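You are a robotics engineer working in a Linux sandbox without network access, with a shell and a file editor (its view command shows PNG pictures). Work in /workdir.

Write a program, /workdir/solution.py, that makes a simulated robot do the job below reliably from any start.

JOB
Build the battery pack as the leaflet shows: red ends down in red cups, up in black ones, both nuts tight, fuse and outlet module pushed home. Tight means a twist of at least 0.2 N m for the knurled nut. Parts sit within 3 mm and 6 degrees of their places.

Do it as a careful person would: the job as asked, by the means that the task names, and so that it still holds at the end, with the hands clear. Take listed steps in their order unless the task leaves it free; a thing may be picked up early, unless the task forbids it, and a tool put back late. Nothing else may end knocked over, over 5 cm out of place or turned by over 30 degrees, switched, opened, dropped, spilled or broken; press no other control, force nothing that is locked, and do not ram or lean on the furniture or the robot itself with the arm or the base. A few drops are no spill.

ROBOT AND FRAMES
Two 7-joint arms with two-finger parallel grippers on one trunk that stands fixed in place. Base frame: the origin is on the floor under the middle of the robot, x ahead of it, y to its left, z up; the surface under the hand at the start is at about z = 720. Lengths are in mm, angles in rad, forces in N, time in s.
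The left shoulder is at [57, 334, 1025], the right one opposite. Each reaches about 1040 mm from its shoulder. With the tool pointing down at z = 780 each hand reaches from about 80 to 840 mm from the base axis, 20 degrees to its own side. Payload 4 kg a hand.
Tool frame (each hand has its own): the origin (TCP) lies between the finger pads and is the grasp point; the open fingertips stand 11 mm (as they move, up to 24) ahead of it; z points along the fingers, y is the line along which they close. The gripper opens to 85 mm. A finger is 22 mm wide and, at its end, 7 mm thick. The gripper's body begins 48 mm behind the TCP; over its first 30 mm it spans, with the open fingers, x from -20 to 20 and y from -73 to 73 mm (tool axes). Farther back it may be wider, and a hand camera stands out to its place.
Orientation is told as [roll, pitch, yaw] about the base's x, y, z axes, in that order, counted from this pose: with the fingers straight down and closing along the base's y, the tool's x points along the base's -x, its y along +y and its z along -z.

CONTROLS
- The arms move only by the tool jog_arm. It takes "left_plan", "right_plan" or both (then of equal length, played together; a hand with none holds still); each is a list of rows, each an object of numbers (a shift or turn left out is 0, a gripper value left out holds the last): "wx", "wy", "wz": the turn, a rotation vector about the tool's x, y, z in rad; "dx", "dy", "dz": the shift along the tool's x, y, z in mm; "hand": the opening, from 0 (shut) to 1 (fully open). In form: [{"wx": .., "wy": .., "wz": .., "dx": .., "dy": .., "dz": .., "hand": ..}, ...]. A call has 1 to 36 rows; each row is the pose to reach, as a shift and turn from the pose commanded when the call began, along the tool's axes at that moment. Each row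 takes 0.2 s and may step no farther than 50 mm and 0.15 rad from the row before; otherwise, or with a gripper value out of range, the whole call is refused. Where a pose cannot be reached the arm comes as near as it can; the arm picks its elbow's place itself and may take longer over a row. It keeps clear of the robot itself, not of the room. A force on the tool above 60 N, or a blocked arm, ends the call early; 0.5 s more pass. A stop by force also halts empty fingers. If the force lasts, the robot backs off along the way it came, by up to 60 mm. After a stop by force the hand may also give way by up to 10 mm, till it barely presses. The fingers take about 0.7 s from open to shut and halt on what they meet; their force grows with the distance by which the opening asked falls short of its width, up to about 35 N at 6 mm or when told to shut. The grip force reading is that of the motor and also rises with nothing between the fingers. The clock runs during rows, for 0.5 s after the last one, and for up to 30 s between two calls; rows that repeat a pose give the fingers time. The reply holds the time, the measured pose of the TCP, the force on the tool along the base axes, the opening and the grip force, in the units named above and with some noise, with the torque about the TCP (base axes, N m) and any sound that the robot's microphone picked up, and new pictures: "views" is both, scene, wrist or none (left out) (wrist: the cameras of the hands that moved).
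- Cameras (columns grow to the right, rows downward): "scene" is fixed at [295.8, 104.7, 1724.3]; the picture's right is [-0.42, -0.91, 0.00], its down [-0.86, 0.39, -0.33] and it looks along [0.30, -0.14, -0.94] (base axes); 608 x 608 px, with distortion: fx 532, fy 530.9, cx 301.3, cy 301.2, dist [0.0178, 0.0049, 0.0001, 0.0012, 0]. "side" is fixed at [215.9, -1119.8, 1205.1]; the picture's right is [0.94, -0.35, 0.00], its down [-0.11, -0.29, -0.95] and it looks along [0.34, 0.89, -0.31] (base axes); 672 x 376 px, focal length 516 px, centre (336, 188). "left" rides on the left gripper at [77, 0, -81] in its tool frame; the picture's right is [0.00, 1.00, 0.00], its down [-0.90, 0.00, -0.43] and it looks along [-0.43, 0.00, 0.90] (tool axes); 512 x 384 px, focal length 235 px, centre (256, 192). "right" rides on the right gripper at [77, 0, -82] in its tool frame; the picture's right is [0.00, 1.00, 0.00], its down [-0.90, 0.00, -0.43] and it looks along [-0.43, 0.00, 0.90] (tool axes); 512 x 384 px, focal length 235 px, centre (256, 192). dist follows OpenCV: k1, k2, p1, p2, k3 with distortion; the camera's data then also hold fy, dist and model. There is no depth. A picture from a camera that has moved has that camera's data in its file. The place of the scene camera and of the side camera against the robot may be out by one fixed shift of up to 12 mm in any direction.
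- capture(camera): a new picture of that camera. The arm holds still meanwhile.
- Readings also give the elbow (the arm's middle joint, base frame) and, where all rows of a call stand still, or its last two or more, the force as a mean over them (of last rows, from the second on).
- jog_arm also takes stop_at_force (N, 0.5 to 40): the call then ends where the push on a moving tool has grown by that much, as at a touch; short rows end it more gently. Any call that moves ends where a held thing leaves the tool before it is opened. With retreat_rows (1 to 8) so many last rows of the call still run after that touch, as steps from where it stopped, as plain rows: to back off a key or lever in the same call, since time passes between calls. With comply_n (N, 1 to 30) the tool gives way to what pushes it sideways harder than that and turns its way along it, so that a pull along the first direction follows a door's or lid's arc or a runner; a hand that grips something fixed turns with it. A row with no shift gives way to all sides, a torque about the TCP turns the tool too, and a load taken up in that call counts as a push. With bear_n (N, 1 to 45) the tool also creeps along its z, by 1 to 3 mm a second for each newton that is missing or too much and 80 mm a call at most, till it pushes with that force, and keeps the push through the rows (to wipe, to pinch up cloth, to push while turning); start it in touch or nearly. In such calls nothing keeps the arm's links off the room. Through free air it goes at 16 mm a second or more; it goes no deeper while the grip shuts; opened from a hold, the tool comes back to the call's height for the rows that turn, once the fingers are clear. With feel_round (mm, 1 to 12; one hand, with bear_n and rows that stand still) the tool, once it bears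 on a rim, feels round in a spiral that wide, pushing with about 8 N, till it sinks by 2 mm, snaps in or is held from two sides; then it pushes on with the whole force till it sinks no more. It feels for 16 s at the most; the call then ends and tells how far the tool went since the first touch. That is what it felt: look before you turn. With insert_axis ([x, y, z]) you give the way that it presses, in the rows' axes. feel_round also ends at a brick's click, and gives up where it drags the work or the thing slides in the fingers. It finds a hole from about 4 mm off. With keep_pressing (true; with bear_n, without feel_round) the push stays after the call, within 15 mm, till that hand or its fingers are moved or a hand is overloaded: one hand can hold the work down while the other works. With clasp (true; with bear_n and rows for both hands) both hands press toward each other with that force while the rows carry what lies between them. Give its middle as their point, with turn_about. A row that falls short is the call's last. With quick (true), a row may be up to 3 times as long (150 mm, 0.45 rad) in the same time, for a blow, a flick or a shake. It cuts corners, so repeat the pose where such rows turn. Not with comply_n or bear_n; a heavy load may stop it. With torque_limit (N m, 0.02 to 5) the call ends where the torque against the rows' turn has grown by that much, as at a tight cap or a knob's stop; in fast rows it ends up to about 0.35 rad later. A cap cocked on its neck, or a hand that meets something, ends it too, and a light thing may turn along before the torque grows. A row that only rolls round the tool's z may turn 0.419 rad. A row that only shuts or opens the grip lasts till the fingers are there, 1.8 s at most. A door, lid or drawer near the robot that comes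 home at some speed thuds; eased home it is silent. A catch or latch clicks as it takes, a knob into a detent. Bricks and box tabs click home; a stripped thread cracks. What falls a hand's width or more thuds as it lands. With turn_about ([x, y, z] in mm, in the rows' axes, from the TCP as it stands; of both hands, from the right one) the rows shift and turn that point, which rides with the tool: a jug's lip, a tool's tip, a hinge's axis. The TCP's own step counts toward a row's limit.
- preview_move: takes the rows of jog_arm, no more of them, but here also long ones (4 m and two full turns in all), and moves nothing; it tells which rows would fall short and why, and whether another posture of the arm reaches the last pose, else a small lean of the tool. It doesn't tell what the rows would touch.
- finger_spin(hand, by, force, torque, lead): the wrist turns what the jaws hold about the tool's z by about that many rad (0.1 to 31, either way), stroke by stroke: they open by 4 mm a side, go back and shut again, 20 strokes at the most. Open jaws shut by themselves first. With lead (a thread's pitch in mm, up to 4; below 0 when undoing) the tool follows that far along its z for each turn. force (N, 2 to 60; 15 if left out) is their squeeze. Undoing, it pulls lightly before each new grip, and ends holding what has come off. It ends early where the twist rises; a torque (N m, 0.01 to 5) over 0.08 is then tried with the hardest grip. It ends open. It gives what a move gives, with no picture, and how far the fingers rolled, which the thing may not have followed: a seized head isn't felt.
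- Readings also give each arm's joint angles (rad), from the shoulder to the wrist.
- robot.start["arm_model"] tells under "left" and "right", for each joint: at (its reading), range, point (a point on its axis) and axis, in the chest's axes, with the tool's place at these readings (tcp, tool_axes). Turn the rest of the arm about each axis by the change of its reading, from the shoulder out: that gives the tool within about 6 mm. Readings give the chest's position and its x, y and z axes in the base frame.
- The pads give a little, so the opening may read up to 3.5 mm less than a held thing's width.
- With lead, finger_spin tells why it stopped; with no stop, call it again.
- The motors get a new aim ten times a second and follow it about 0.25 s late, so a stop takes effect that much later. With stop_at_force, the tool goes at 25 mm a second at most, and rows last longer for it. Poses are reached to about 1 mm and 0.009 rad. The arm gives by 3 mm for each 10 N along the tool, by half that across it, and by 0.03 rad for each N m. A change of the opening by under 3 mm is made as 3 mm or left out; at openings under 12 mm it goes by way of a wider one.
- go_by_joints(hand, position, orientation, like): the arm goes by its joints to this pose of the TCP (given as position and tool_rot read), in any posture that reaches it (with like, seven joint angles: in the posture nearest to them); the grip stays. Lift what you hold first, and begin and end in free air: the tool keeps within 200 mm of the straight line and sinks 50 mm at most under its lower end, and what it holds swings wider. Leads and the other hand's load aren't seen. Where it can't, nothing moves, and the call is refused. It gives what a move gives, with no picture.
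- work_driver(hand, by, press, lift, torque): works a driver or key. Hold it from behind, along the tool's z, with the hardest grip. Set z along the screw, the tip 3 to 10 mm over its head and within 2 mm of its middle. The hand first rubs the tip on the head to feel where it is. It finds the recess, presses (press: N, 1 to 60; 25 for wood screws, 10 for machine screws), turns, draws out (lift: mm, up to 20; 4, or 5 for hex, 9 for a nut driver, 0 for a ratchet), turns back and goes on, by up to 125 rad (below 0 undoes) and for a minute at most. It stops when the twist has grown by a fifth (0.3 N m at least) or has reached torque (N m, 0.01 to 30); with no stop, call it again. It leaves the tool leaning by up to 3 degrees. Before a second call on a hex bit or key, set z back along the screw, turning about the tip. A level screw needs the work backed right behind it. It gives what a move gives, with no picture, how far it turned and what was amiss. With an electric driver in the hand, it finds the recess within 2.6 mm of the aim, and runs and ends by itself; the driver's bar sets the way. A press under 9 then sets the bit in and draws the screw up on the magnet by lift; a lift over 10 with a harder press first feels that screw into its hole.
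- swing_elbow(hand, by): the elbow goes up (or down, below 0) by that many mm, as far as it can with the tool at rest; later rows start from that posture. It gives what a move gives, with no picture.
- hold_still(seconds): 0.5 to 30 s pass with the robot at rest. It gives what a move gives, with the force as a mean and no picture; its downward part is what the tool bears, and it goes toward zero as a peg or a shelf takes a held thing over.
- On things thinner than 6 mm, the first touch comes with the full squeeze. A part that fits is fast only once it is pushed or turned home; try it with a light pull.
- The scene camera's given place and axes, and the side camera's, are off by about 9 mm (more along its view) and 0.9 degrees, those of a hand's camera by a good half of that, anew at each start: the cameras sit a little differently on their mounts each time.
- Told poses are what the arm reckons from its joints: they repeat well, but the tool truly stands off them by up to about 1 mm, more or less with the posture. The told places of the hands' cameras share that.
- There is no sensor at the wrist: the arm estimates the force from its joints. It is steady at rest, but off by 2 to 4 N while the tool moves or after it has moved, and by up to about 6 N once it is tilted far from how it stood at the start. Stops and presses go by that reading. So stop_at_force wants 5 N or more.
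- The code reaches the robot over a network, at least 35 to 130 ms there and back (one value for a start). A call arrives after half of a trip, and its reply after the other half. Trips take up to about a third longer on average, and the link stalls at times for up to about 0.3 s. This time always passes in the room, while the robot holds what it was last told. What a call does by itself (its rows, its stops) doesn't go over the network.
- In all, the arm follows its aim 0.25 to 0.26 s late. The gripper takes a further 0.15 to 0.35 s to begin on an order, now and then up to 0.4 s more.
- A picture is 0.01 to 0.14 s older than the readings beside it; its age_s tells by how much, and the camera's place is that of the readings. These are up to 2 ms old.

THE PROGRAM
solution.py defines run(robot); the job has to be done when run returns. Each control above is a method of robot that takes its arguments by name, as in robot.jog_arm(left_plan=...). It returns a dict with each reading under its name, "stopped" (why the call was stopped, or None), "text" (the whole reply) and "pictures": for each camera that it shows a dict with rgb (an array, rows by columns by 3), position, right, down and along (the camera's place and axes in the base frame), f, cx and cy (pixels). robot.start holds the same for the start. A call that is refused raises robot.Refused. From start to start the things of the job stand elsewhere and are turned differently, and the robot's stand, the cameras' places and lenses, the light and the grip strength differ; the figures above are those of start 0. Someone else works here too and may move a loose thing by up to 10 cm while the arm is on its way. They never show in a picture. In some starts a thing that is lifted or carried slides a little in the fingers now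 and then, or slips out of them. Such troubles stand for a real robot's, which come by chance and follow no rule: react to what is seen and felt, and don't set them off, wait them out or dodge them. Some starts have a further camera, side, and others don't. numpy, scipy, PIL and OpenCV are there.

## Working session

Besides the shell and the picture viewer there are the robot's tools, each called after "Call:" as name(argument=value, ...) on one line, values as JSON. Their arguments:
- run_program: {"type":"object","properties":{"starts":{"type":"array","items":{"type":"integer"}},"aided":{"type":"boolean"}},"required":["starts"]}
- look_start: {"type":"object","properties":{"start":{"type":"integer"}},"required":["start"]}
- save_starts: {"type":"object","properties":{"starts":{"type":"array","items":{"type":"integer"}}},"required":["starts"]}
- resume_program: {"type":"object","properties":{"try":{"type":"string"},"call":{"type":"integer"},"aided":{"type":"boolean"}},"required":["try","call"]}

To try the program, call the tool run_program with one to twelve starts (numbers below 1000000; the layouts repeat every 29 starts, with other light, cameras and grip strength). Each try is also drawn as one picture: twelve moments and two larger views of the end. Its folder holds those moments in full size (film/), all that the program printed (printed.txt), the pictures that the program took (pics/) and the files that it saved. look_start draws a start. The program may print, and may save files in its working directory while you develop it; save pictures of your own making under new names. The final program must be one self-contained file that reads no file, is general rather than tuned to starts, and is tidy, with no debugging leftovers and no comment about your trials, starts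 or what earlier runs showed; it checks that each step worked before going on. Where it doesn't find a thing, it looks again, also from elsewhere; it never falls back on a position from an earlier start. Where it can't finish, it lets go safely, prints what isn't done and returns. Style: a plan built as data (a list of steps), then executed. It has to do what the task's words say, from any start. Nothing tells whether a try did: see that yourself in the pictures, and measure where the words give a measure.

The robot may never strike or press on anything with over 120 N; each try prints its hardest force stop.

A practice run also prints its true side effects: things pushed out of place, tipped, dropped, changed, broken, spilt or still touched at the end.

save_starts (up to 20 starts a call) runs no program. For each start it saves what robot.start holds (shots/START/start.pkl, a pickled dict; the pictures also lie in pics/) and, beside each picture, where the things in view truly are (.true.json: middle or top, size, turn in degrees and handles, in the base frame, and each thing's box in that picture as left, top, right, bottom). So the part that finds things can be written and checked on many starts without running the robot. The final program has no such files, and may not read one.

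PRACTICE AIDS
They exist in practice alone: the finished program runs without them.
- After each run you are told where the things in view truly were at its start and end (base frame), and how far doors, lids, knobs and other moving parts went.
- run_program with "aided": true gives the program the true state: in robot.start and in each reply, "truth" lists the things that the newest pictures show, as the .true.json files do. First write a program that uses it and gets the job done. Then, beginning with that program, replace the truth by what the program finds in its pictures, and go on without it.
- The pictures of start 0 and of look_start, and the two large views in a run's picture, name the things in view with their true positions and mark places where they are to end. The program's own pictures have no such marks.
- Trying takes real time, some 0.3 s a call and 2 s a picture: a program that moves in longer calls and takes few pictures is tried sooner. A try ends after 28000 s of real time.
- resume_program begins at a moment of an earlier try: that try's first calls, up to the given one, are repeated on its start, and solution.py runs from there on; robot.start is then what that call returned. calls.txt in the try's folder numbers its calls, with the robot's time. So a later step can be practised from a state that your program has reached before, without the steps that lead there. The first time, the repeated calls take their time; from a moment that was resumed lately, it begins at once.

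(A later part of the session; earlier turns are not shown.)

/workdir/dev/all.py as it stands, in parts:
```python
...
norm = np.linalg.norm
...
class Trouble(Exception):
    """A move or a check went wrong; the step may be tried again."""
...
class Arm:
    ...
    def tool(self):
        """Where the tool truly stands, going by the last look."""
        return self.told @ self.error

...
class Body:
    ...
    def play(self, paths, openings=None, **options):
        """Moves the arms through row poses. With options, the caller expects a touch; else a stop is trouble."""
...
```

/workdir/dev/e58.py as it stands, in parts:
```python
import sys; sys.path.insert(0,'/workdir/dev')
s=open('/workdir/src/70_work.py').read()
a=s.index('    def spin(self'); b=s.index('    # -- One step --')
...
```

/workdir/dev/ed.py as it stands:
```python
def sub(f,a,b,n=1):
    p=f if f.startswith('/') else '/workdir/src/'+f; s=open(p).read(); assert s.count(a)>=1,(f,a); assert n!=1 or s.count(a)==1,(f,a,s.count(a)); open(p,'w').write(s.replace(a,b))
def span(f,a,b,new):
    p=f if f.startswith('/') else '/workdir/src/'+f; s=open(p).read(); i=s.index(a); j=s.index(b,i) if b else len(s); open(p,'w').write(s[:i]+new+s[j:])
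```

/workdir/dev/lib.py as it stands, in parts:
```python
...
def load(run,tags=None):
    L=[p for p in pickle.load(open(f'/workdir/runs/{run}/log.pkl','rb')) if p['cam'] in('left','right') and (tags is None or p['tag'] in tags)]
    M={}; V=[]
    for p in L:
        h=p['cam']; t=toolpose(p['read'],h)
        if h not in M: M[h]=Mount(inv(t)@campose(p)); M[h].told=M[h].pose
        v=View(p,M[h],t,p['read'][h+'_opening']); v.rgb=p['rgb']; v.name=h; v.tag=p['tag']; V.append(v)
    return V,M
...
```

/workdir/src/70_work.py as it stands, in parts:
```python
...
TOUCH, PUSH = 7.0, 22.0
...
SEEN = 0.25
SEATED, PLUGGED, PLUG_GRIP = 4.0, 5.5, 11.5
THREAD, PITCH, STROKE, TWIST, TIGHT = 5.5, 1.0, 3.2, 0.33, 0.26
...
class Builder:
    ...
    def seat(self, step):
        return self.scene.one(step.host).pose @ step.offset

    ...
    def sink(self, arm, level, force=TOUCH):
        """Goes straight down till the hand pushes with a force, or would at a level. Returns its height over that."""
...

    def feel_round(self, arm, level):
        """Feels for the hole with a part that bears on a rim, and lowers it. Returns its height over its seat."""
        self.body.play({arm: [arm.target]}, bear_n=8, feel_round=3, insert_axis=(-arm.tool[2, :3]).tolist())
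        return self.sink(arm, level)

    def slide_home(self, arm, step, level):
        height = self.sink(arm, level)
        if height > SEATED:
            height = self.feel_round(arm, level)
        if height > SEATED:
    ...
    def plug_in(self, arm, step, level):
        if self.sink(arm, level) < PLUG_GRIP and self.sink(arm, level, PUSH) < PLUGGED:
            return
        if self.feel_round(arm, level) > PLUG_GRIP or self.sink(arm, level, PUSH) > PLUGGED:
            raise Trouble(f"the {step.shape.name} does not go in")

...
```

```bash
cd /workdir/dev; cat > e59.py <<'EOF'
from ed import *
sub('70_work.py','''    def feel_round(self, arm, level):
        """Feels for the hole with a part that bears on a rim, and lowers it. Returns its height over its seat."""
        self.body.play({arm: [arm.target]}, bear_n=8, feel_round=3, insert_axis=(-arm.tool[2, :3]).tolist())
        return self.sink(arm, level)

    def slide_home(self, arm, step, level):
        height = self.sink(arm, level)
        if height > SEATED:
''','''    def bear_down(self, arm, level, enough):
        """Sinks again for as long as that gains, since the force reading can feign a touch as a move begins."""
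        height, before = self.sink(arm, level), np.inf
        while enough < height < before - 1:
            height, before = self.sink(arm, level), height
        return height

    def feel_round(self, arm, level):
        """Feels for the hole with a part that bears on a rim, and lowers it. Returns its height over its seat."""
        start = arm.tool
        self.body.play({arm: [arm.target]}, bear_n=8, feel_round=3, insert_axis=(-start[2, :3]).tolist())
        if norm((arm.tool - start)[:2, 3]) > MOST_DRIFT:
            raise Trouble(f"the {arm.load.shape.name} went off sideways")
        return self.sink(arm, level)

    def slide_home(self, arm, step, level):
        height = self.bear_down(arm, level, SEATED)
        if height > SEATED:
''')
sub('70_work.py','''        if self.sink(arm, level) < PLUG_GRIP and self.sink(arm, level, PUSH) < PLUGGED:''','''        if self.bear_down(arm, level, PLUG_GRIP) < PLUG_GRIP and self.sink(arm, level, PUSH) < PLUGGED:''')
sub('70_work.py','SEATED, PLUGGED, PLUG_GRIP = 4.0, 5.5, 11.5','SEATED, PLUGGED, PLUG_GRIP, MOST_DRIFT = 4.0, 5.5, 11.5, 4.5')
EOF
python e59.py; cd ..; grep -n "sink h" runs/024_*/log.txt | wc -l; sed -n '700,800p' runs/024_start80/log.txt | cut -c1-220
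```

```text
276
   #527 t1109.6 jog_arm {'quick': True} L [543.7 240.3 949.6] r5 e[ 0.4  0.2 -0.1]/0.17 F[ 0.  -0.3  0.3] o85.3 q7 0.2 E[ 251  246 1390] R [606.  -83.9 943.4] r5 e[0.7 0.3 0.8]/0.53 F[-0.6 -0.2 -0.1] o85.0 q7 1.5 E[ 301 
   #528 t1114.0 jog_arm {'quick': True} L [554.1 266.9 948.5] r15 e[ 0.5 -1.  -0.2]/0.24 F[-1.5  0.3 -0.7] o85.3 q7 2.7 E[ 255  265 1392] R [ 602.1 -106.4  941.7] r15 e[ 0.2 -0.   0.4]/0.27 F[2.4 1.2 0.8] o85.0 q7 1.8 E[
   #529 t1115.4 jog_arm {'quick': True} L [555.3 273.5 947.9] r3 e[-0.3  0.  -0.6]/0.31 F[-0.1  0.7  0. ] o85.3 q7 3.1 E[ 272  303 1387] R [ 602.  -106.4  941.9] r3 e[ 0.1 -0.   0.6]/0.27 F[2.1 1.7 1. ] o85.0 q7 1.8 E[ 3
   #533 t1119.8 jog_arm {'quick': True} L [602.3  -4.8 942.4] r16 e[0.5 0.2 0.3]/0.30 F[-0.8  0.3  0.1] o85.3 q7 2.0 E[ 285   75 1273] R [ 573.  -284.9  945.6] r16 e[0.4 0.1 0.1]/0.37 F[0.1 0.2 0.2] o85.0 q7 -0.9 E[ 278 
   #534 t1122.3 jog_arm {'quick': True} L [602.3  -4.8 942.3] r9 e[0.5 0.2 0.2]/0.30 F[-0.8  0.4  0. ] o85.3 q7 2.0 E[ 285   75 1273] R [ 555.1 -385.8  947.9] r9 e[-0.3 -0.9  0.2]/0.00 F[2.  1.8 0.1] o85.0 q7 -2.4 E[ 318
   #538 t1126.0 jog_arm {'quick': True} L [710.6  68.7 955.4] r14 e[ 0.3 -0.2 -0. ]/0.10 F[-1.6  0.3  0.1] o85.3 q7 0.7 E[ 284   90 1288] R [ 727.3 -395.4  955. ] r14 e[-0.1  1.3  0.2]/0.39 F[-1.1  0.8 -1.4] o85.0 q7 0.1
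   #542 t1127.7 jog_arm {'quick': True} L [726.9 284.7 955.4] r4 e[ 0.1 -0.3 -0. ]/0.18 F[-1.8 -2.3  0.2] o85.3 q7 0.6 E[ 323  142 1294] R [ 710.7 -180.3  954.1] r4 e[-0.1  0.1 -0.7]/0.26 F[-0.7  0.2  0. ] o85.0 q7 0.2 E
   #546 t1130.5 jog_arm {'quick': True} L [556.2 195.6 958. ] r6 e[-0.2  0.6  0.6]/0.24 F[-1.2  0.   0.7] o85.3 q7 0.5 E[ 174   87 1349] R [ 691.  -181.3  948.5] r6 e[ 0.1 -0.1  0.8]/0.47 F[1.3 2.1 0. ] o85.0 q7 1.2 E[ 3
   #550 t1133.2 jog_arm {'quick': True} L [690.6  70.2 948.2] r8 e[-0.1  0.3 -0.3]/0.31 F[-1.7 -0.2 -0.6] o85.3 q7 1.3 E[ 390  146 1210] R [ 557.4 -307.   957.1] r8 e[ 0.5 -0.3  0.3]/0.16 F[ 0.2 -1.1  1.4] o85.0 q7 -0.1 
STOCK missing [] outl[ 552 -437  747] fuse[660 152 740]/90
 MOVE fetch left cost 5.6 [633.6 149.6 759. ] z [ 0.71  0.05 -0.71] y [ 0.08 -1.   -0.  ] 21.8 0.4s
   #554 t1147.2 jog_arm {'quick': True} L [652.6 122.8 878.6] r6 e[-0.  -0.3  1. ]/0.41 F[-2.2 -0.9  1.7] o42.1 q7 0.8 E[ 226   49 1290]
   #555 t1150.2 jog_arm {'quick': True} L [633.6 148.7 789.5] r5 e[ 0.  -0.9 -0.1]/0.11 F[-0.2 -1.3  2.7] o42.1 q7 1.4 E[ 213  -24 1192]
   v141 follow fuse merit 0.69 moved [0.88 1.01 0.  ] 0.47 err [ 0.07 -0.01 -0.02]
   #557 t1152.2 jog_arm {'stop_at_force': 10} L [634.3 150.5 759.1] r5 e[-0.1 -0.3  0.2]/0.06 F[ 0.  -1.2  2.2] o42.1
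   #558 t1154.1 jog_arm  L [634.2 150.7 759. ] r1 e[-0.2 -0.1  0.1]/0.06 F[ 0.  -1.3  2.2] o22.0
 MOVE deliver left cost 1.5 [700.4 -64.2 867.4] z [ 0.71 -0.   -0.71] y [0. 1. 0.] None 0.0s
   #560 t1159.3 jog_arm {'quick': True} L [700.3 -64.4 896.8] r21 e[-0.2 -0.2 -0.6]/0.24 F[-0.1 -1.4  2.3] o22.0 q7 2.6 E[ 208    9 1253] R [ 450.8 -470.   980.3] r21 e[ 0.5 -0.1  0.4]/0.26 F[ 0.6  0.5 -1.1] o85.0 q7 0.7
   v142 load fuse merit 0.62 off [ 0.48 -0.05  0.12  0.19] far 0.74 [-1.34 -0.07  2.03  7.46]
   v142 follow base merit 0.64 moved [0.36 1.09 0.  ] 0.07 err [-1.39  0.01 -0.64]
   #562 t1161.3 jog_arm {'stop_at_force': 10} L [701.1 -63.5 886.2] r4 e[0.4 0.1 0.7]/0.17 F[-0.4 -1.7  2.4] o22.0
   v143 load fuse merit 0.59 off [ 0.33 -0.04  0.08  0.08] far 0.67 [ 0.19 -0.08  0.04  6.1 ]
   v143 follow base merit 0.59 moved [ 0.44 -0.07  0.  ] 0.20 err [-1.04  0.   -0.47]
   miss 0.15 [ 0.13  0.14 19.66  0.05  0.1  -0.17]
   #564 t1163.5 jog_arm {'stop_at_force': 7.0} L [700.7 -63.7 884.3] r13 e[-0.4 -0.2 23.4]/0.49 F[-1.  -2.2  3. ] o22.0
      > touch
   sink h 17.8 drift [-0.4 -0.2]
   #565 t1176.7 jog_arm {'bear_n': 8, 'feel_round': 3, 'insert_axis': [0.71, 0.0, 0.7]} L [704.7 -56.4 865.1] r1 e[  4.    7.3 -19.2]/4.53 F[ 0.  -2.6  4. ] o22.0
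      > stopped in row 1 (left hand): it sank and bears again, or is held from two sides {'the left tool went since the first touch': [3.6, 7.3, -19.0]} 
   #566 t1177.8 jog_arm {'stop_at_force': 7.0} L [704.9 -56.6 864.9] r3 e[ 0.2 -0.2  4. ]/0.31 F[-0.9 -1.8  7.9] o22.0
   #567 t1178.6 jog_arm  L [705.  -56.7 864.9] r1 e[ 0.1 -0.1  1. ]/0.13 F[ 0.2 -2.4  5.1] o22.0
   sink h -1.6 drift [ 0.3 -0.3]
   #568 t1180.7 jog_arm {'stop_at_force': 22.0} L [705.9 -57.5 863.6] r8 e[ 1.  -0.9 14.7]/1.27 F[-5.4 -0.1 22.4] o22.0
   #569 t1181.5 jog_arm  L [705.8 -57.5 863.6] r1 e[-0.1  0.   1. ]/0.14 F[-0.4 -2.   6.9] o22.0
   sink h -2.9 drift [ 0.8 -0.8]
   #570 t1183.3 jog_arm  L [705.6 -57.5 863.6] r1 e[-0.3 -0.   0.6]/0.06 F[-0.2 -2.8  2.7] o36.0
      >  {'heard': 'thud'} 
   #571 t1184.4 jog_arm  L [706.9 -57.3 904.1] r3 e[ 1.   0.2 -0.9]/0.19 F[-0.3 -3.1  2.4] o36.0
   v144 follow base merit 0.58 moved [-0.38 -0.25  0.  ] 0.13 err [-0.95 -0.   -0.38]
   v144 bears fuse False share 0.83 [0.08 0.  ] [720. -64. 840.]
!! fuse: the fuse is not seen in its place
   #573 t1186.1 jog_arm  L [706.8 -57.1 954.2] r3 e[ 0.5  0.3 -0.4]/0.11 F[-2.3 -2.5  2.4] o36.0
   #575 t1187.9 jog_arm {'quick': True} L [615.2  98.8 950.2] r3 e[-0.1 -0.3 -0.4]/0.30 F[-0.9 -0.7  1.3] o85.0 q7 2.9 E[ 229  150 1365] R [ 501.4 -371.8  967. ] r3 e[ 0.4  0.2 -0.1]/0.20 F[1.7 0.5 0.2] o85.0 q7 1.0 E[ 2
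   #576 t1190.5 jog_arm {'quick': True} L [554.7 203.4 947.5] r6 e[ 0.   0.  -0.6]/0.24 F[-1.  -1.  -0.7] o85.0 q7 3.1 E[ 267  233 1378] R [ 601.9 -176.9  940.7] r6 e[ 0.  -0.4 -0.6]/0.21 F[ 1.8  0.2 -1.9] o85.0 q7 1.7 E
   #577 t1192.2 swing_elbow {'hand': 'right', 'by': 300} R [ 601.9 -177.1  940.8]  F[ 1.5  0.9 -1.1] o85.0 q7 2.0 E[ 307 -261 1359]
   #581 t1196.6 jog_arm {'quick': True} L [601.  -76.2 941.8] r16 e[-0.2 -0.5  0.2]/0.15 F[-0.7 -0.3 -0.3] o85.0 q7 1.8 E[ 312   66 1233] R [ 573.  -354.8  946.2] r16 e[0.4 0.5 1. ]/0.31 F[-0.9  0.1  1.9] o85.0 q7 -0.7 E
   #582 t1199.8 jog_arm {'quick': True} L [601.1 -76.1 941.6] r9 e[-0.1 -0.4  0. ]/0.19 F[-0.9 -0.7 -0.8] o85.0 q7 1.8 E[ 313   66 1233] R [ 556.7 -453.9  947.8] r9 e[1.3 1.1 0.1]/0.31 F[-2.3  1.9  1.6] o85.0 q7 -2.3 E[ 
   #586 t1203.7 jog_arm {'quick': True} L [711.4  -1.7 955.2] r14 e[ 0.2 -0.1 -0.3]/0.51 F[-1.2 -1.5  1. ] o85.0 q7 0.4 E[ 282   84 1284] R [ 728.3 -466.1  954.7] r14 e[ 0.9  0.7 -0.1]/0.32 F[ 0.5  1.1 -0.8] o85.0 q7 0.3
   #590 t1205.4 jog_arm {'quick': True} L [727.  214.7 955.9] r4 e[-0.9 -0.1  0.4]/0.55 F[-1.8 -2.8  1.7] o85.0 q7 0.4 E[ 302  133 1307] R [ 710.3 -250.5  955. ] r4 e[-0.5  0.   0.2]/0.40 F[-1.9 -0.8 -0.9] o85.0 q7 0.4 E
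   #594 t1207.5 jog_arm {'quick': True} L [558.3 125.1 957.1] r6 e[ 0.8  0.3 -0.3]/0.17 F[-0.6 -1.4  0.2] o85.0 q7 0.2 E[ 159   87 1354] R [ 691.8 -250.4  947.5] r6 e[ 0.9  0.9 -0.2]/0.24 F[-0.2 -0.9  0.3] o85.0 q7 1.3 E
   #598 t1210.2 jog_arm {'quick': True} L [691.   -0.4 947.3] r8 e[ 0.3  0.8 -0.8]/0.25 F[-1.9 -0.3  1. ] o85.0 q7 1.2 E[ 387  131 1199] R [ 556.4 -377.1  957.5] r8 e[-0.5 -0.3  0.7]/0.35 F[-2.2  0.8 -0.3] o85.0 q7 0.1 E
STOCK missing [] outl[ 551 -437  747] fuse[791 -94 740]/90
!! fuse: no way was found to fit the fuse
   #602 t1226.9 jog_arm {'quick': True} L [554.5 238.  947.9] r11 e[-0.2 -0.3 -0.2]/0.10 F[-1.1 -0.1  0. ] o85.0 q7 2.7 E[ 298  381 1368] R [ 601.8 -141.2  941.6] r11 e[-0.1  0.4  0.3]/0.25 F[-1.5 -0.9  0.9] o85.0 q7 1.7
   #603 t1228.6 swing_elbow {'hand': 'left', 'by': 300} L [554.8 238.  948.4]  F[-1.5 -0.6  0. ] o85.0 q7 2.9 E[ 280  324 1383]
   #604 t1230.1 swing_elbow {'hand': 'right', 'by': 300} R [ 602.  -141.4  941.1]  F[ 0.3 -0.5  0.1] o85.0 q7 1.9 E[ 320 -264 1349]
   #608 t1234.4 jog_arm {'quick': True} L [600.3 -40.3 941. ] r16 e[-0.9  0.6 -0.6]/0.17 F[-0.8 -0.5  0.2] o85.0 q7 1.7 E[ 326  122 1277] R [ 572.4 -319.6  945. ] r16 e[-0.3  0.5 -0.4]/0.47 F[-1.7 -0.3  0.7] o85.0 q7 -0.
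   #609 t1236.8 jog_arm {'quick': True} L [601.1 -40.9 941.2] r9 e[-0.1 -0.  -0.4]/0.17 F[-1.6 -0.2  0.7] o85.0 q7 1.7 E[ 326  122 1275] R [ 555.6 -421.1  947.4] r9 e[ 0.2 -1.  -0.3]/0.31 F[ 1.6 -0.1  0.6] o85.0 q7 -2.4 
   #613 t1240.5 jog_arm {'quick': True} L [711.5  32.7 955.4] r14 e[ 0.3 -0.5 -0.1]/0.23 F[-1.5 -0.4  1.6] o85.0 q7 0.3 E[ 299  156 1324] R [ 727.8 -431.4  955.1] r14 e[0.4 0.5 0.3]/0.51 F[0.6 2.1 0. ] o85.0 q7 0.2 E[ 30
   #617 t1242.2 jog_arm {'quick': True} L [727.7 249.  956.1] r4 e[-0.2 -0.7  0.6]/0.26 F[-0.2 -2.   0.2] o85.0 q7 0.2 E[ 305  212 1346] R [ 710.8 -216.1  955. ] r4 e[ 0.  -0.5  0.2]/0.34 F[-1.2 -1.4  3.2] o85.0 q7 0.3 E
   #621 t1244.2 jog_arm {'quick': True} L [557.8 160.1 956.6] r6 e[ 0.3  0.4 -0.8]/0.26 F[ 0.3 -0.7  1.3] o85.0 q7 -0.1 E[ 179  183 1401] R [ 691.7 -216.1  948.2] r6 e[0.8 0.3 0.5]/0.45 F[ 2.8  1.1 -0.6] o85.0 q7 1.3 E[ 
   #625 t1247.1 jog_arm {'quick': True} L [691.   33.7 948.3] r8 e[0.3 0.  0.2]/0.18 F[-1.3 -2.2  0.6] o85.0 q7 1.2 E[ 403  163 1202] R [ 556.3 -341.4  957.5] r8 e[-0.6  0.5  0.7]/0.26 F[ 0.  -1.3 -0.8] o85.0 q7 -0.0 E[ 
STOCK missing [] outl[ 552 -437  747] fuse[791 -94 740]/90
!! fuse: no way was found to fit the fuse
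   #629 t1257.4 jog_arm {'quick': True} L [554.  272.7 947.8] r11 e[-0.7 -0.5 -0.3]/0.28 F[-2.  -1.1  1.2] o85.0 q7 2.5 E[ 315  462 1333] R [ 601.8 -107.2  940.7] r11 e[-0.1 -0.5 -0.6]/0.24 F[-0.4  1.7 -0.1] o85.0 q7 1.6
   #630 t1260.0 swing_elbow {'hand': 'left', 'by': 300} L [554.  272.7 947.9]  F[-1.4 -0.8  0.3] o85.0 q7 3.0 E[ 272  321 1388]
   #631 t1261.5 swing_elbow {'hand': 'right', 'by': 300} R [ 601.6 -107.1  940.9]  F[-0.4  0.6 -1.1] o85.0 q7 1.8 E[ 328 -248 1339]
   #635 t1265.8 jog_arm {'quick': True} L [601.2  -5.7 941. ] r16 e[ 0.   0.3 -0.6]/0.26 F[-0.4 -0.2 -0.7] o85.0 q7 2.0 E[ 291   89 1281] R [ 573.5 -285.9  945.7] r16 e[ 1.  -0.4  0.4]/0.22 F[0.6 0.9 0.9] o85.0 q7 -1.0 E
   #636 t1268.2 jog_arm {'quick': True} L [601.3  -5.7 942.3] r9 e[0.1 0.3 0.7]/0.26 F[-0.6  0.1 -0.8] o85.0 q7 2.0 E[ 291   89 1281] R [ 556.1 -385.2  947.1] r9 e[ 0.7  0.  -0.6]/0.20 F[-0.5  0.9 -0.9] o85.0 q7 -2.5 E[ 
   #640 t1272.7 jog_arm {'quick': True} L [711.1  68.4 955.2] r14 e[-0.1  0.3 -0.3]/0.19 F[ 0.3 -1.8  1.5] o85.0 q7 0.6 E[ 286  106 1300] R [ 727.5 -396.1  954.8] r14 e[0.1 0.9 0. ]/0.13 F[-2.2  2.   1.3] o85.0 q7 0.1 E[
   #644 t1275.1 jog_arm {'quick': True} L [727.9 282.9 955.5] r4 e[ 0.  -1.7  0. ]/0.38 F[-0.5 -1.7  1.6] o85.0 q7 0.5 E[ 319  158 1309] R [ 711.3 -182.4  955.6] r4 e[ 0.5 -1.7  0.8]/0.26 F[ 2.2  1.6 -1.2] o85.0 q7 0.2 E
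   #648 t1278.0 jog_arm {'quick': True} L [557.3 194.7 956.3] r6 e[-0.2  0.1 -1.1]/0.10 F[-0.8 -1.5  0.5] o85.0 q7 0.4 E[ 173  112 1367] R [ 691.4 -180.7  948.1] r6 e[0.5 0.9 0.4]/0.23 F[ 1.1 -0.3  0.5] o85.0 q7 1.2 E[ 3
   #652 t1280.8 jog_arm {'quick': True} L [691.2  68.5 948.3] r8 e[ 0.5 -0.1  0.2]/0.16 F[-0.5  0.8 -0.4] o85.0 q7 1.3 E[ 391  154 1216] R [ 556.8 -305.9  956.8] r8 e[-0.1  1.1  0. ]/0.20 F[-1.5  1.1 -0.3] o85.0 q7 -0.1 
STOCK missing [] outl[ 552 -437  747] fuse[791 -94 740]/90
!! fuse: no way was found to fit the fuse
   #656 t1290.3 jog_arm {'quick': True} L [554.6 204.  947.9] r11 e[-0.1  0.5 -0.2]/0.22 F[-1.   0.4 -0.6] o85.0 q7 2.6 E[ 306  366 1364] R [ 601.7 -175.6  941.2] r11 e[-0.2  0.8 -0.1]/0.43 F[ 0.   1.1 -1.6] o85.0 q7 1.7
   #657 t1291.9 swing_elbow {'hand': 'left', 'by': 300} L [554.8 204.2 947.8]  F[-1.   1.1 -0.6] o85.0 q7 2.8 E[ 286  315 1379]
   #658 t1293.5 swing_elbow {'hand': 'right', 'by': 300} R [ 601.9 -176.4  941.2]  F[ 0.4  1.5 -0.6] o85.0 q7 1.9 E[ 312 -273 1357]
   #662 t1297.9 jog_arm {'quick': True} L [601.4 -75.6 941.4] r16 e[ 0.2  0.  -0.2]/0.30 F[-0.8  0.  -0.2] o85.0 q7 1.7 E[ 337   99 1242] R [ 572.2 -354.9  945.6] r16 e[-0.4  0.1  0.2]/0.48 F[-1.4  1.4  0.4] o85.0 q7 -0.
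   #663 t1300.3 jog_arm {'quick': True} L [601.5 -75.7 941.3] r9 e[ 0.3 -0.1 -0.3]/0.30 F[-0.9 -0.3 -0.4] o85.0 q7 1.7 E[ 337   99 1242] R [ 555.5 -454.8  947.9] r9 e[0.1 0.1 0.2]/0.31 F[ 0.3  1.  -0.2] o85.0 q7 -2.3 E[ 
   #667 t1304.1 jog_arm {'quick': True} L [711.3  -1.5 954.9] r14 e[ 0.1  0.1 -0.6]/0.14 F[-0.3 -0.6  0.8] o85.0 q7 0.2 E[ 302  142 1313] R [ 727.4 -466.2  954.1] r14 e[ 0.   0.5 -0.7]/0.42 F[-0.4  0.   0.7] o85.0 q7 0.2
   #671 t1305.8 jog_arm {'quick': True} L [727.  214.5 955.2] r4 e[-0.9 -0.4 -0.3]/0.32 F[-0.6 -2.4  0.7] o85.0 q7 0.1 E[ 301  198 1344] R [ 710.4 -250.4  955. ] r4 e[-0.4  0.   0.2]/0.23 F[-0.7 -0.5  1.5] o85.0 q7 0.3 E
   #675 t1307.8 jog_arm {'quick': True} L [557.2 124.8 957.1] r6 e[-0.3 -0.1 -0.3]/0.21 F[0.3 0.3 1.5] o85.0 q7 -0.2 E[ 178  172 1396] R [ 690.8 -250.5  947.7] r6 e[-0.1  0.7 -0. ]/0.51 F[ 0.1 -1.1  0.8] o85.0 q7 1.3 E[ 
   #679 t1310.6 jog_arm {'quick': True} L [691.1  -0.3 948. ] r8 e[ 0.4  0.8 -0.1]/0.09 F[0.2 0.2 0.4] o85.0 q7 1.1 E[ 398  150 1200] R [ 556.3 -376.6  956.9] r8 e[-0.6  0.1  0.1]/0.41 F[-1.   1.9 -1.4] o85.0 q7 0.1 E[ 1
STOCK missing [] outl[ 551 -437  747] fuse[791 -94 740]/90
!! fuse: no way was found to fit the fuse
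   #683 t1320.0 jog_arm {'quick': True} L [554.6 237.7 947.4] r11 e[-0.1 -0.7 -0.7]/0.13 F[-0.3  0.  -0.3] o85.0 q7 2.4 E[ 330  447 1326] R [ 601.8 -141.4  940.7] r11 e[-0.1  0.1 -0.6]/0.25 F[ 0.8  1.4 -0.3] o85.0 q7 1.6
   #684 t1322.3 swing_elbow {'hand': 'left', 'by': 300} L [554.7 237.6 947.5]  F[-0.7  0.5 -0.2] o85.0 q7 2.8 E[ 282  333 1382]
   #685 t1323.8 swing_elbow {'hand': 'right', 'by': 300} R [ 601.6 -141.4  941.2]  F[-0.2 -0.3 -1.4] o85.0 q7 1.8 E[ 330 -284 1344]
   #689 t1328.0 jog_arm {'quick': True} L [600.  -40.6 942. ] r16 e[-1.2  0.2  0.4]/0.35 F[ 0.  -0.1  0.9] o85.0 q7 1.7 E[ 335  135 1277] R [ 572.4 -319.7  946.2] r16 e[-0.1  0.4  0.8]/0.27 F[-0.6  0.9 -0.4] o85.0 q7 -1.
   #690 t1330.4 jog_arm {'quick': True} L [599.9 -40.5 942. ] r9 e[-1.3  0.3  0.4]/0.35 F[-0.2 -0.4  0.9] o85.0 q7 1.7 E[ 335  135 1277] R [ 556.2 -420.3  948.5] r9 e[ 0.8 -0.3  0.8]/0.17 F[1.1 2.1 0.8] o85.0 q7 -2.5 E[ 
   #694 t1334.3 jog_arm {'quick': True} L [710.9  33.7 955.7] r14 e[-0.3  0.4  0.2]/0.15 F[-1.  -0.9  0.4] o85.0 q7 0.2 E[ 304  175 1330] R [ 727.9 -431.3  955.1] r14 e[0.5 0.5 0.3]/0.31 F[-0.3 -1.1 -0.6] o85.0 q7 0.1 E[
   #698 t1336.1 jog_arm {'quick': True} L [727.9 250.4 955. ] r4 e[ 0.   0.6 -0.5]/0.19 F[-1.1 -1.1  1.3] o85.0 q7 0.1 E[ 306  236 1353] R [ 710.9 -213.4  955.2] r4 e[0.1 2.1 0.4]/0.33 F[0.8 0.6 0.6] o85.0 q7 0.2 E[ 316 
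   #702 t1338.1 jog_arm {'quick': True} L [557.3 159.5 957.4] r6 e[-0.2 -0.3 -0. ]/0.19 F[-1.3  0.1  0.4] o85.0 q7 -0.2 E[ 185  206 1407] R [ 690.6 -217.3  947.7] r6 e[-0.3 -0.9 -0. ]/0.13 F[1.2 1.2 2. ] o85.0 q7 1.2 E[ 
   #706 t1340.8 jog_arm {'quick': True} L [690.6  34.2 948.2] r8 e[-0.1  0.4  0.1]/0.29 F[-0.2  0.4  0.4] o85.0 q7 1.1 E[ 407  169 1200] R [ 556.7 -342.5  956.6] r8 e[-0.2 -0.7 -0.2]/0.35 F[-0.9 -0.3 -1. ] o85.0 q7 -0.0 
STOCK missing [] outl[ 552 -437  747] fuse[791 -94 740]/90
!! fuse: no way was found to fit the fuse
   #710 t1349.9 jog_arm {'quick': True} L [554.5 272.9 948.6] r11 e[-0.2 -0.7  0.5]/0.27 F[-0.7 -0.6 -0.2] o85.0 q7 2.4 E[ 324  477 1317] R [ 601.8 -106.2  940.3] r11 e[-0.1  0.1 -1. ]/0.40 F[ 0.1  0.  -0.8] o85.0 q7 1.6
   #711 t1352.3 swing_elbow {'hand': 'left', 'by': 300} L [554.6 273.  948.3]  F[-0.9 -0.6 -0.5] o85.0 q7 2.9 E[ 279  353 1384]
   #712 t1353.7 swing_elbow {'hand': 'right', 'by': 300} R [ 601.5 -105.9  941.2]  F[ 0.1  0.8 -0.2] o85.0 q7 1.8 E[ 331 -255 1338]
   #716 t1357.9 jog_arm {'quick': True} L [601.1  -5.9 941.4] r16 e[-0.1 -0.3 -0.2]/0.25 F[-1.  -1.2  0.4] o85.0 q7 1.9 E[ 297  101 1287] R [ 573.1 -285.1  945.1] r16 e[ 0.6 -0.3 -0.3]/0.30 F[-2.3  1.6  2.1] o85.0 q7 -1.
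```

```bash
cd /workdir; cat src/20_shapes.py; cat dev/t30.py
```

```text
# ---------------------------------------------------------------------------
# Shapes. Each has its origin under its middle, and lies as it does in the
# finished pack, whose long axis is y.
# ---------------------------------------------------------------------------

COLOURS = (None, "mat", "wood", "blue", "red", "green", "yellow", "orange", "copper",
           "white", "ivory", "grey", "metal", "knurl", "black")
TABLE_HEIGHT = 720.0
MAT_THICKNESS = 12.0


def bore(x, y, z, radius, colour):
    """The rim of a round hole, or of a spot, in a level face of the given colour."""
    return carried(shift(x, y), circle(radius, z) * np.repeat([1, 1, -1], 3)), colour


def slot(x, y, z, length, width, colour):
    """The rim of an oblong hole in a level face of the given colour."""
    corners = [np.array([i * length / 2, j * width / 2, 0]) for i, j in ((1, 1), (-1, 1), (-1, -1), (1, -1))]
    rows = [line(corners[i - 1], corners[i], corners[i - 1] + corners[i]) for i in range(4)]
    return carried(shift(x, y, z), np.vstack(rows)), colour


UPRIGHT, UPSIDE_DOWN, ON_SIDE, ON_END = np.eye(4), turn(Y, 180), turn(Y, 90), turn(X, 90)
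ROUND = 0


class Shape:
    """Solids, the bulkiest first, and face marks, with the samples by which the cameras know them.

    `rests` are the ways it can lie; `fold` is how often it repeats in a turn about its z (ROUND: always);
    `reversible`: it may be turned end over end; `handle` tells by which solid it is held, if not by all;
    `fillet` is the radius to which the twelve edges of its first solid are rounded.
    """

    def __init__(self, name, solids, marks=(), rests=(UPRIGHT,), fold=2, step=3.0, reversible=False, handle=None,
                 fillet=0.0):
        self.name, self.solids, self.rests, self.fold, self.fillet = name, solids, rests, fold, fillet
        self.body, self.handle = Solids(solids), Solids(solids if handle is None else [solids[handle]])
        self.low, self.high = self.body.bounds()
        self.middle, self.radius = (self.low + self.high) / 2, norm(self.high - self.low) / 2
        self.twins = np.array([about(self.middle, way) @ turn(Z, yaw) for way in (UPRIGHT, UPSIDE_DOWN)[:1 + reversible]
                               for yaw in np.arange(0, 360, 15 if fold == ROUND else 360 / fold)])
        self.edges = [(rows, s.colour) for s in solids for rows in solid_edges(s)] + list(marks)
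        skins = [solid_skin(s, step) for s in solids]
        skin = np.vstack(skins)
        colour = np.concatenate([np.full(len(rows), COLOURS.index(s.colour)) for rows, s in zip(skins, solids)])
        bare = self.body.distance(skin[:, :3] + 0.3 * skin[:, 3:]) > 0.1
        self.skin, self.skin_colour = skin[bare & (colour > 0)], colour[bare & (colour > 0)]
        self.main_colour = np.bincount(self.skin_colour).argmax()
        self.probes = np.random.default_rng(0).permutation(len(self.skin))[:64]
        self.hull = np.vstack([solid_hull(s, step) for s in solids])

    def outline(self, eye):
        """Edge samples as seen from an eye: their rows, their colours and the edge that each lies on."""
        edges = self.edges + [(rows, s.colour) for s in self.solids if s.round for rows in solid_flanks(s, eye)]
        counts = [len(rows) for rows, _ in edges]
        colours = np.repeat([COLOURS.index(colour) for _, colour in edges], counts)
        return np.vstack([rows for rows, _ in edges]), colours, np.repeat(np.arange(len(edges)), counts)

    def resting(self, rest, x, y, yaw, floor):
        """Its pose when it lies in that way on a level floor, with its middle over x, y."""
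        turned = turn(Z, yaw) @ rest @ pose(-self.middle)
        return shift(x, y, floor - apply(turned, self.hull)[:, 2].min()) @ turned

    def yaws(self, rest, step):
        """The turns about the vertical that differ when it lies in that way."""
        if abs(rest[2, 2]) < 0.5:
            return spaced(0, 360, step)
        return np.zeros(1) if self.fold == ROUND else spaced(0, 360 / self.fold, step)


RINGS = [(x, y) for x in (40, 115) for y in (180, 235, 290, 345)]
MAT = Shape(
    "mat",
    [box(0, 0, 340, 800, 0, 12, "mat"), cylinder(-110, -170, 8, 12, 31, "white")]
    + [cylinder(x, y, 14.4, 12, 24.5, "white") for x, y in RINGS]
    + [cylinder(-75, y, 2.8, 12, 26) for y in (285, 345)],
    [bore(x, y, 24.5, 9.8, "white") for x, y in RINGS],
    fold=1, step=8,
)
LEAFLET_FOOT = Shape("leaflet", [box(0, 0, 8, 420, 0, 1, "white")], step=6)
CUPS = [(x, y, colour) for y, colour in ((40.5, "black"), (13.5, "red"), (-13.5, "black"), (-40.5, "red"))
        for x in (18, -18)]
RODS = (78, -78)
BOARD_TOP, ROD_TOP = 90.0, 104.5
BASE = Shape(
    "base",
    [box(0, 0, 80, 190, 0, 9.7, "grey")]
    + [cylinder(x, y, 12.5, 9.7, 22.5, colour) for x, y, colour in CUPS]
    + [cylinder(0, y, 3, 9.7, ROD_TOP) for y in RODS],
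    [bore(x, y, 22.2, 9.5, colour) for x, y, colour in CUPS],
    fold=1, step=5,
)
CELL = Shape(
    "cell",
    [cylinder(0, 0, 8.9, 0.3, 52.4, "green"), cylinder(0, 0, 9, 52.4, 64.2, "red"),
     cylinder(0, 0, 4, 64.2, 65), cylinder(0, 0, 7.6, 0, 0.3)],
    rests=(UPRIGHT, UPSIDE_DOWN, ON_SIDE), fold=ROUND,
)
SLEEVE = Shape(
    "sleeve", [cylinder(0, 0, 8, 0, 55, "metal")], [bore(0, 0, z, 4, "metal") for z in (0, 55)],
    rests=(UPRIGHT, ON_SIDE), fold=ROUND, reversible=True,
)
PINS = ((4.5, 40.5), (-4.5, 40.5), (0, 13.5), (0, -13.5), (4.5, -40.5), (-4.5, -40.5))
HOLDER = Shape(
    "holder",
    [box(0, 0, 59, 180, 0, 10, "yellow")] + [cylinder(0, y, 9, 10, 20, "yellow") for y in RODS]
    + [cylinder(x, y, 1.5, 10, 24) for x, y in PINS],
    [bore(x, y, 10, 9.8, "yellow") for x, y, _ in CUPS] + [bore(0, y, 20, 3.4, "yellow") for y in RODS],
    step=5, handle=0,
)
RED_LINK, BLACK_LINK, BLUE_LINK = (
    Shape(
        colour + " link",
        [box(0, 0, 56, width, 0.3, 10, colour)] + [box(x, 0, 18, width - 3, 0, 0.3, "copper") for x in (-18, 18)],
        [bore(side * x, side * y, z, 2.2, colour) for side in (-1, 1) for z in (0.3, 10)],
        rests=(UPRIGHT, UPSIDE_DOWN, ON_END), step=2 + width / 24, handle=0,
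    )
    for colour, width, x, y in (("red", 24, 4.5, 0), ("black", 24, 4.5, 0), ("blue", 51, 0, 13.5))
)
FUSE_SOCKET, OUTLET_SOCKET = (0, 27, 24), (0, -18, 18)
BOARD = Shape(
    "board",
    [box(0, 0, 57, 180, 0, 5.3, "green"), box(0, 27, 24, 26, 5.3, 24, "black"), box(0, -18, 36, 44, 5.3, 17.8, "black")],
    [bore(0, y, 5.3, 3.4, "green") for y in RODS],
    fold=1, step=5, handle=2,
)
NUT = Shape(
    "nut", [cylinder(0, 0, 13, 3, 15, "knurl"), cylinder(0, 0, 7, 0, 3)],
    [bore(0, 0, z, 3, "metal") for z in (0, 15)],
    rests=(UPRIGHT, UPSIDE_DOWN, ON_SIDE), fold=ROUND, step=2, handle=0,
)
FUSE = Shape(
    "fuse", [box(0, 0, 16, 21.8, 0, 15, "orange"), cylinder(0, 0, 2.6, -16, 0, "metal")],
    rests=(ON_SIDE, ON_END, UPSIDE_DOWN), step=2, handle=0, fillet=1.9,
)
OUTLET = Shape(
    "outlet",
    [box(0, 0, 30, 36, 0, 21, "ivory")] + [cylinder(x, y, 1.2, -9, 0) for x in (-8, 8) for y in (-10, 10)],
    [slot(x, 0, 21, 5, 12, "ivory") for x in (-4.5, 4.5)],
    rests=(UPRIGHT, UPSIDE_DOWN, ON_SIDE, ON_END), handle=0, fillet=1.9,
)


def fingertip(opening):
    """How far the fingertips stand ahead of the TCP."""
    return np.sqrt(57.5 ** 2 - (opening / 2 - 5.7) ** 2) - 33.1


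def pads(opening):
    tip = fingertip(opening)
    return [box(0, side * (opening / 2 + 3.75), 22, 7.5, tip - 37.5, tip, "black") for side in (-1, 1)]


def pad_outlines(opening):
    """The pads as the hand's own camera sees them: their bevels leave only these edges sharp."""
    shape, tip = Shape("pads", pads(opening), step=10), fingertip(opening)
    shape.body, shape.edges = Solids([]), []
    for side in (-1, 1):
        for a, b, inward, step, colour in (
            ((-10.25, 0, -32), (-10.25, 0, -3), (1, 1, 0), 1, "black"),
            ((-8, 0, -0.25), (7, 0, -0.25), (0, 1, -1), 1, "black"),
            ((11, 0.5, -2.8), (11, 6.5, -2.8), (-1, 0, -1), 0.4, "black"),
            ((11, 1.8, -34), (11, 1.8, -5), -Y, 2, None),
            ((11, 7, -34), (11, 7, -4), -Y, 2, None),
        ):
            rows = carried(shift(0, opening / 2, tip), line(a, b, inward, step))
            shape.edges.append((rows * np.tile([1, side, 1], 3), colour))
    return shape


def gripper(opening):
    """The solids of a hand, in its tool frame."""
    tip, half = fingertip(opening), opening / 2
    backs = [(18, 5, 13, 5, 22), (20, 5, 19, 22, 36), (28, 1, 32, 36, 58)]
    fingers = [box(0, side * (half + (inner + outer) / 2), wide, outer - inner, tip - last, tip - first)
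               for wide, inner, outer, first, last in backs for side in (-1, 1)]
    return pads(opening) + fingers + [
        *(box(0, side * (half + 15), 40, 30, tip - 70, tip - 46) for side in (-1, 1)),
        box(0, 0, 40, 124 + opening / 4, -95, min(tip - 58, -55)),
        cylinder(0, 0, 40, -200, -72),
        cylinder(0, 0, 48, -355, -200),
        box(-42, 0, 26, 42, -132, -82),
        box(83, 0, 40, 34, -118, -80),
        box(62, 0, 50, 90, -178, -112),
    ]
from lib import *
import resource
def items(f):
    out=[]
    with open(f,'rb') as h:
        while True:
            try: out.append(pickle.load(h))
            except EOFError: return out
def views_of(run, ks, mounts=None):
    M={}; V=[]
    for e in items((run if run[0]=='/' else '/workdir/runs/'+run)+'/views.pkl'):
        if e['k'] not in ks: continue
        p=dict(e['pic']); p['rgb']=cv2.imdecode(p['rgb'],1); h=e['arm']
        if h not in M:
            M[h]=Mount(inv(e['tool'])@campose(p))
            if e['state']: a=e['state']['arms'][h=='right']; M[h].pose,M[h].gain=a['mount'],a['gain']
        v=View(p,M[h],e['tool'],e['opening']); v.rgb=p['rgb']; v.k=e['k']; v.state=e['state']; V.append(v)
    return V
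SH={s.name:s for s in PARTS}
def scene_of(d):
    S=Scene()
    def th(e):
        t = Thing(SH[e[0]], e[1]); t.askew, t.gripped, t.seat = e[2:]; return t
    S.mat = Thing(MAT, d['mat']); S.fixtures = [Solid(*f) for f in d['fixtures']]; S.things = [th(e) for e in d['things']]; S.pack = [S.things[i] for i in d['pack']]; return S
if __name__=='__main__':
    for s in eval(sys.argv[1]):
        V=views_of('013_start%d'%s,range(1,13)); t=time.process_time(); t1=time.time(); S=Scene(); S.take_in(V,[])
        print(s,'cpu %.0f wall %.0f'%(time.process_time()-t,time.time()-t1),'MB',resource.getrusage(0).ru_maxrss//1024,[x.name for x in S.missing(PARTS)],[(t.shape.name,t.middle.round()) for t in S.things if t.shape in (FUSE,OUTLET)],flush=True)
```

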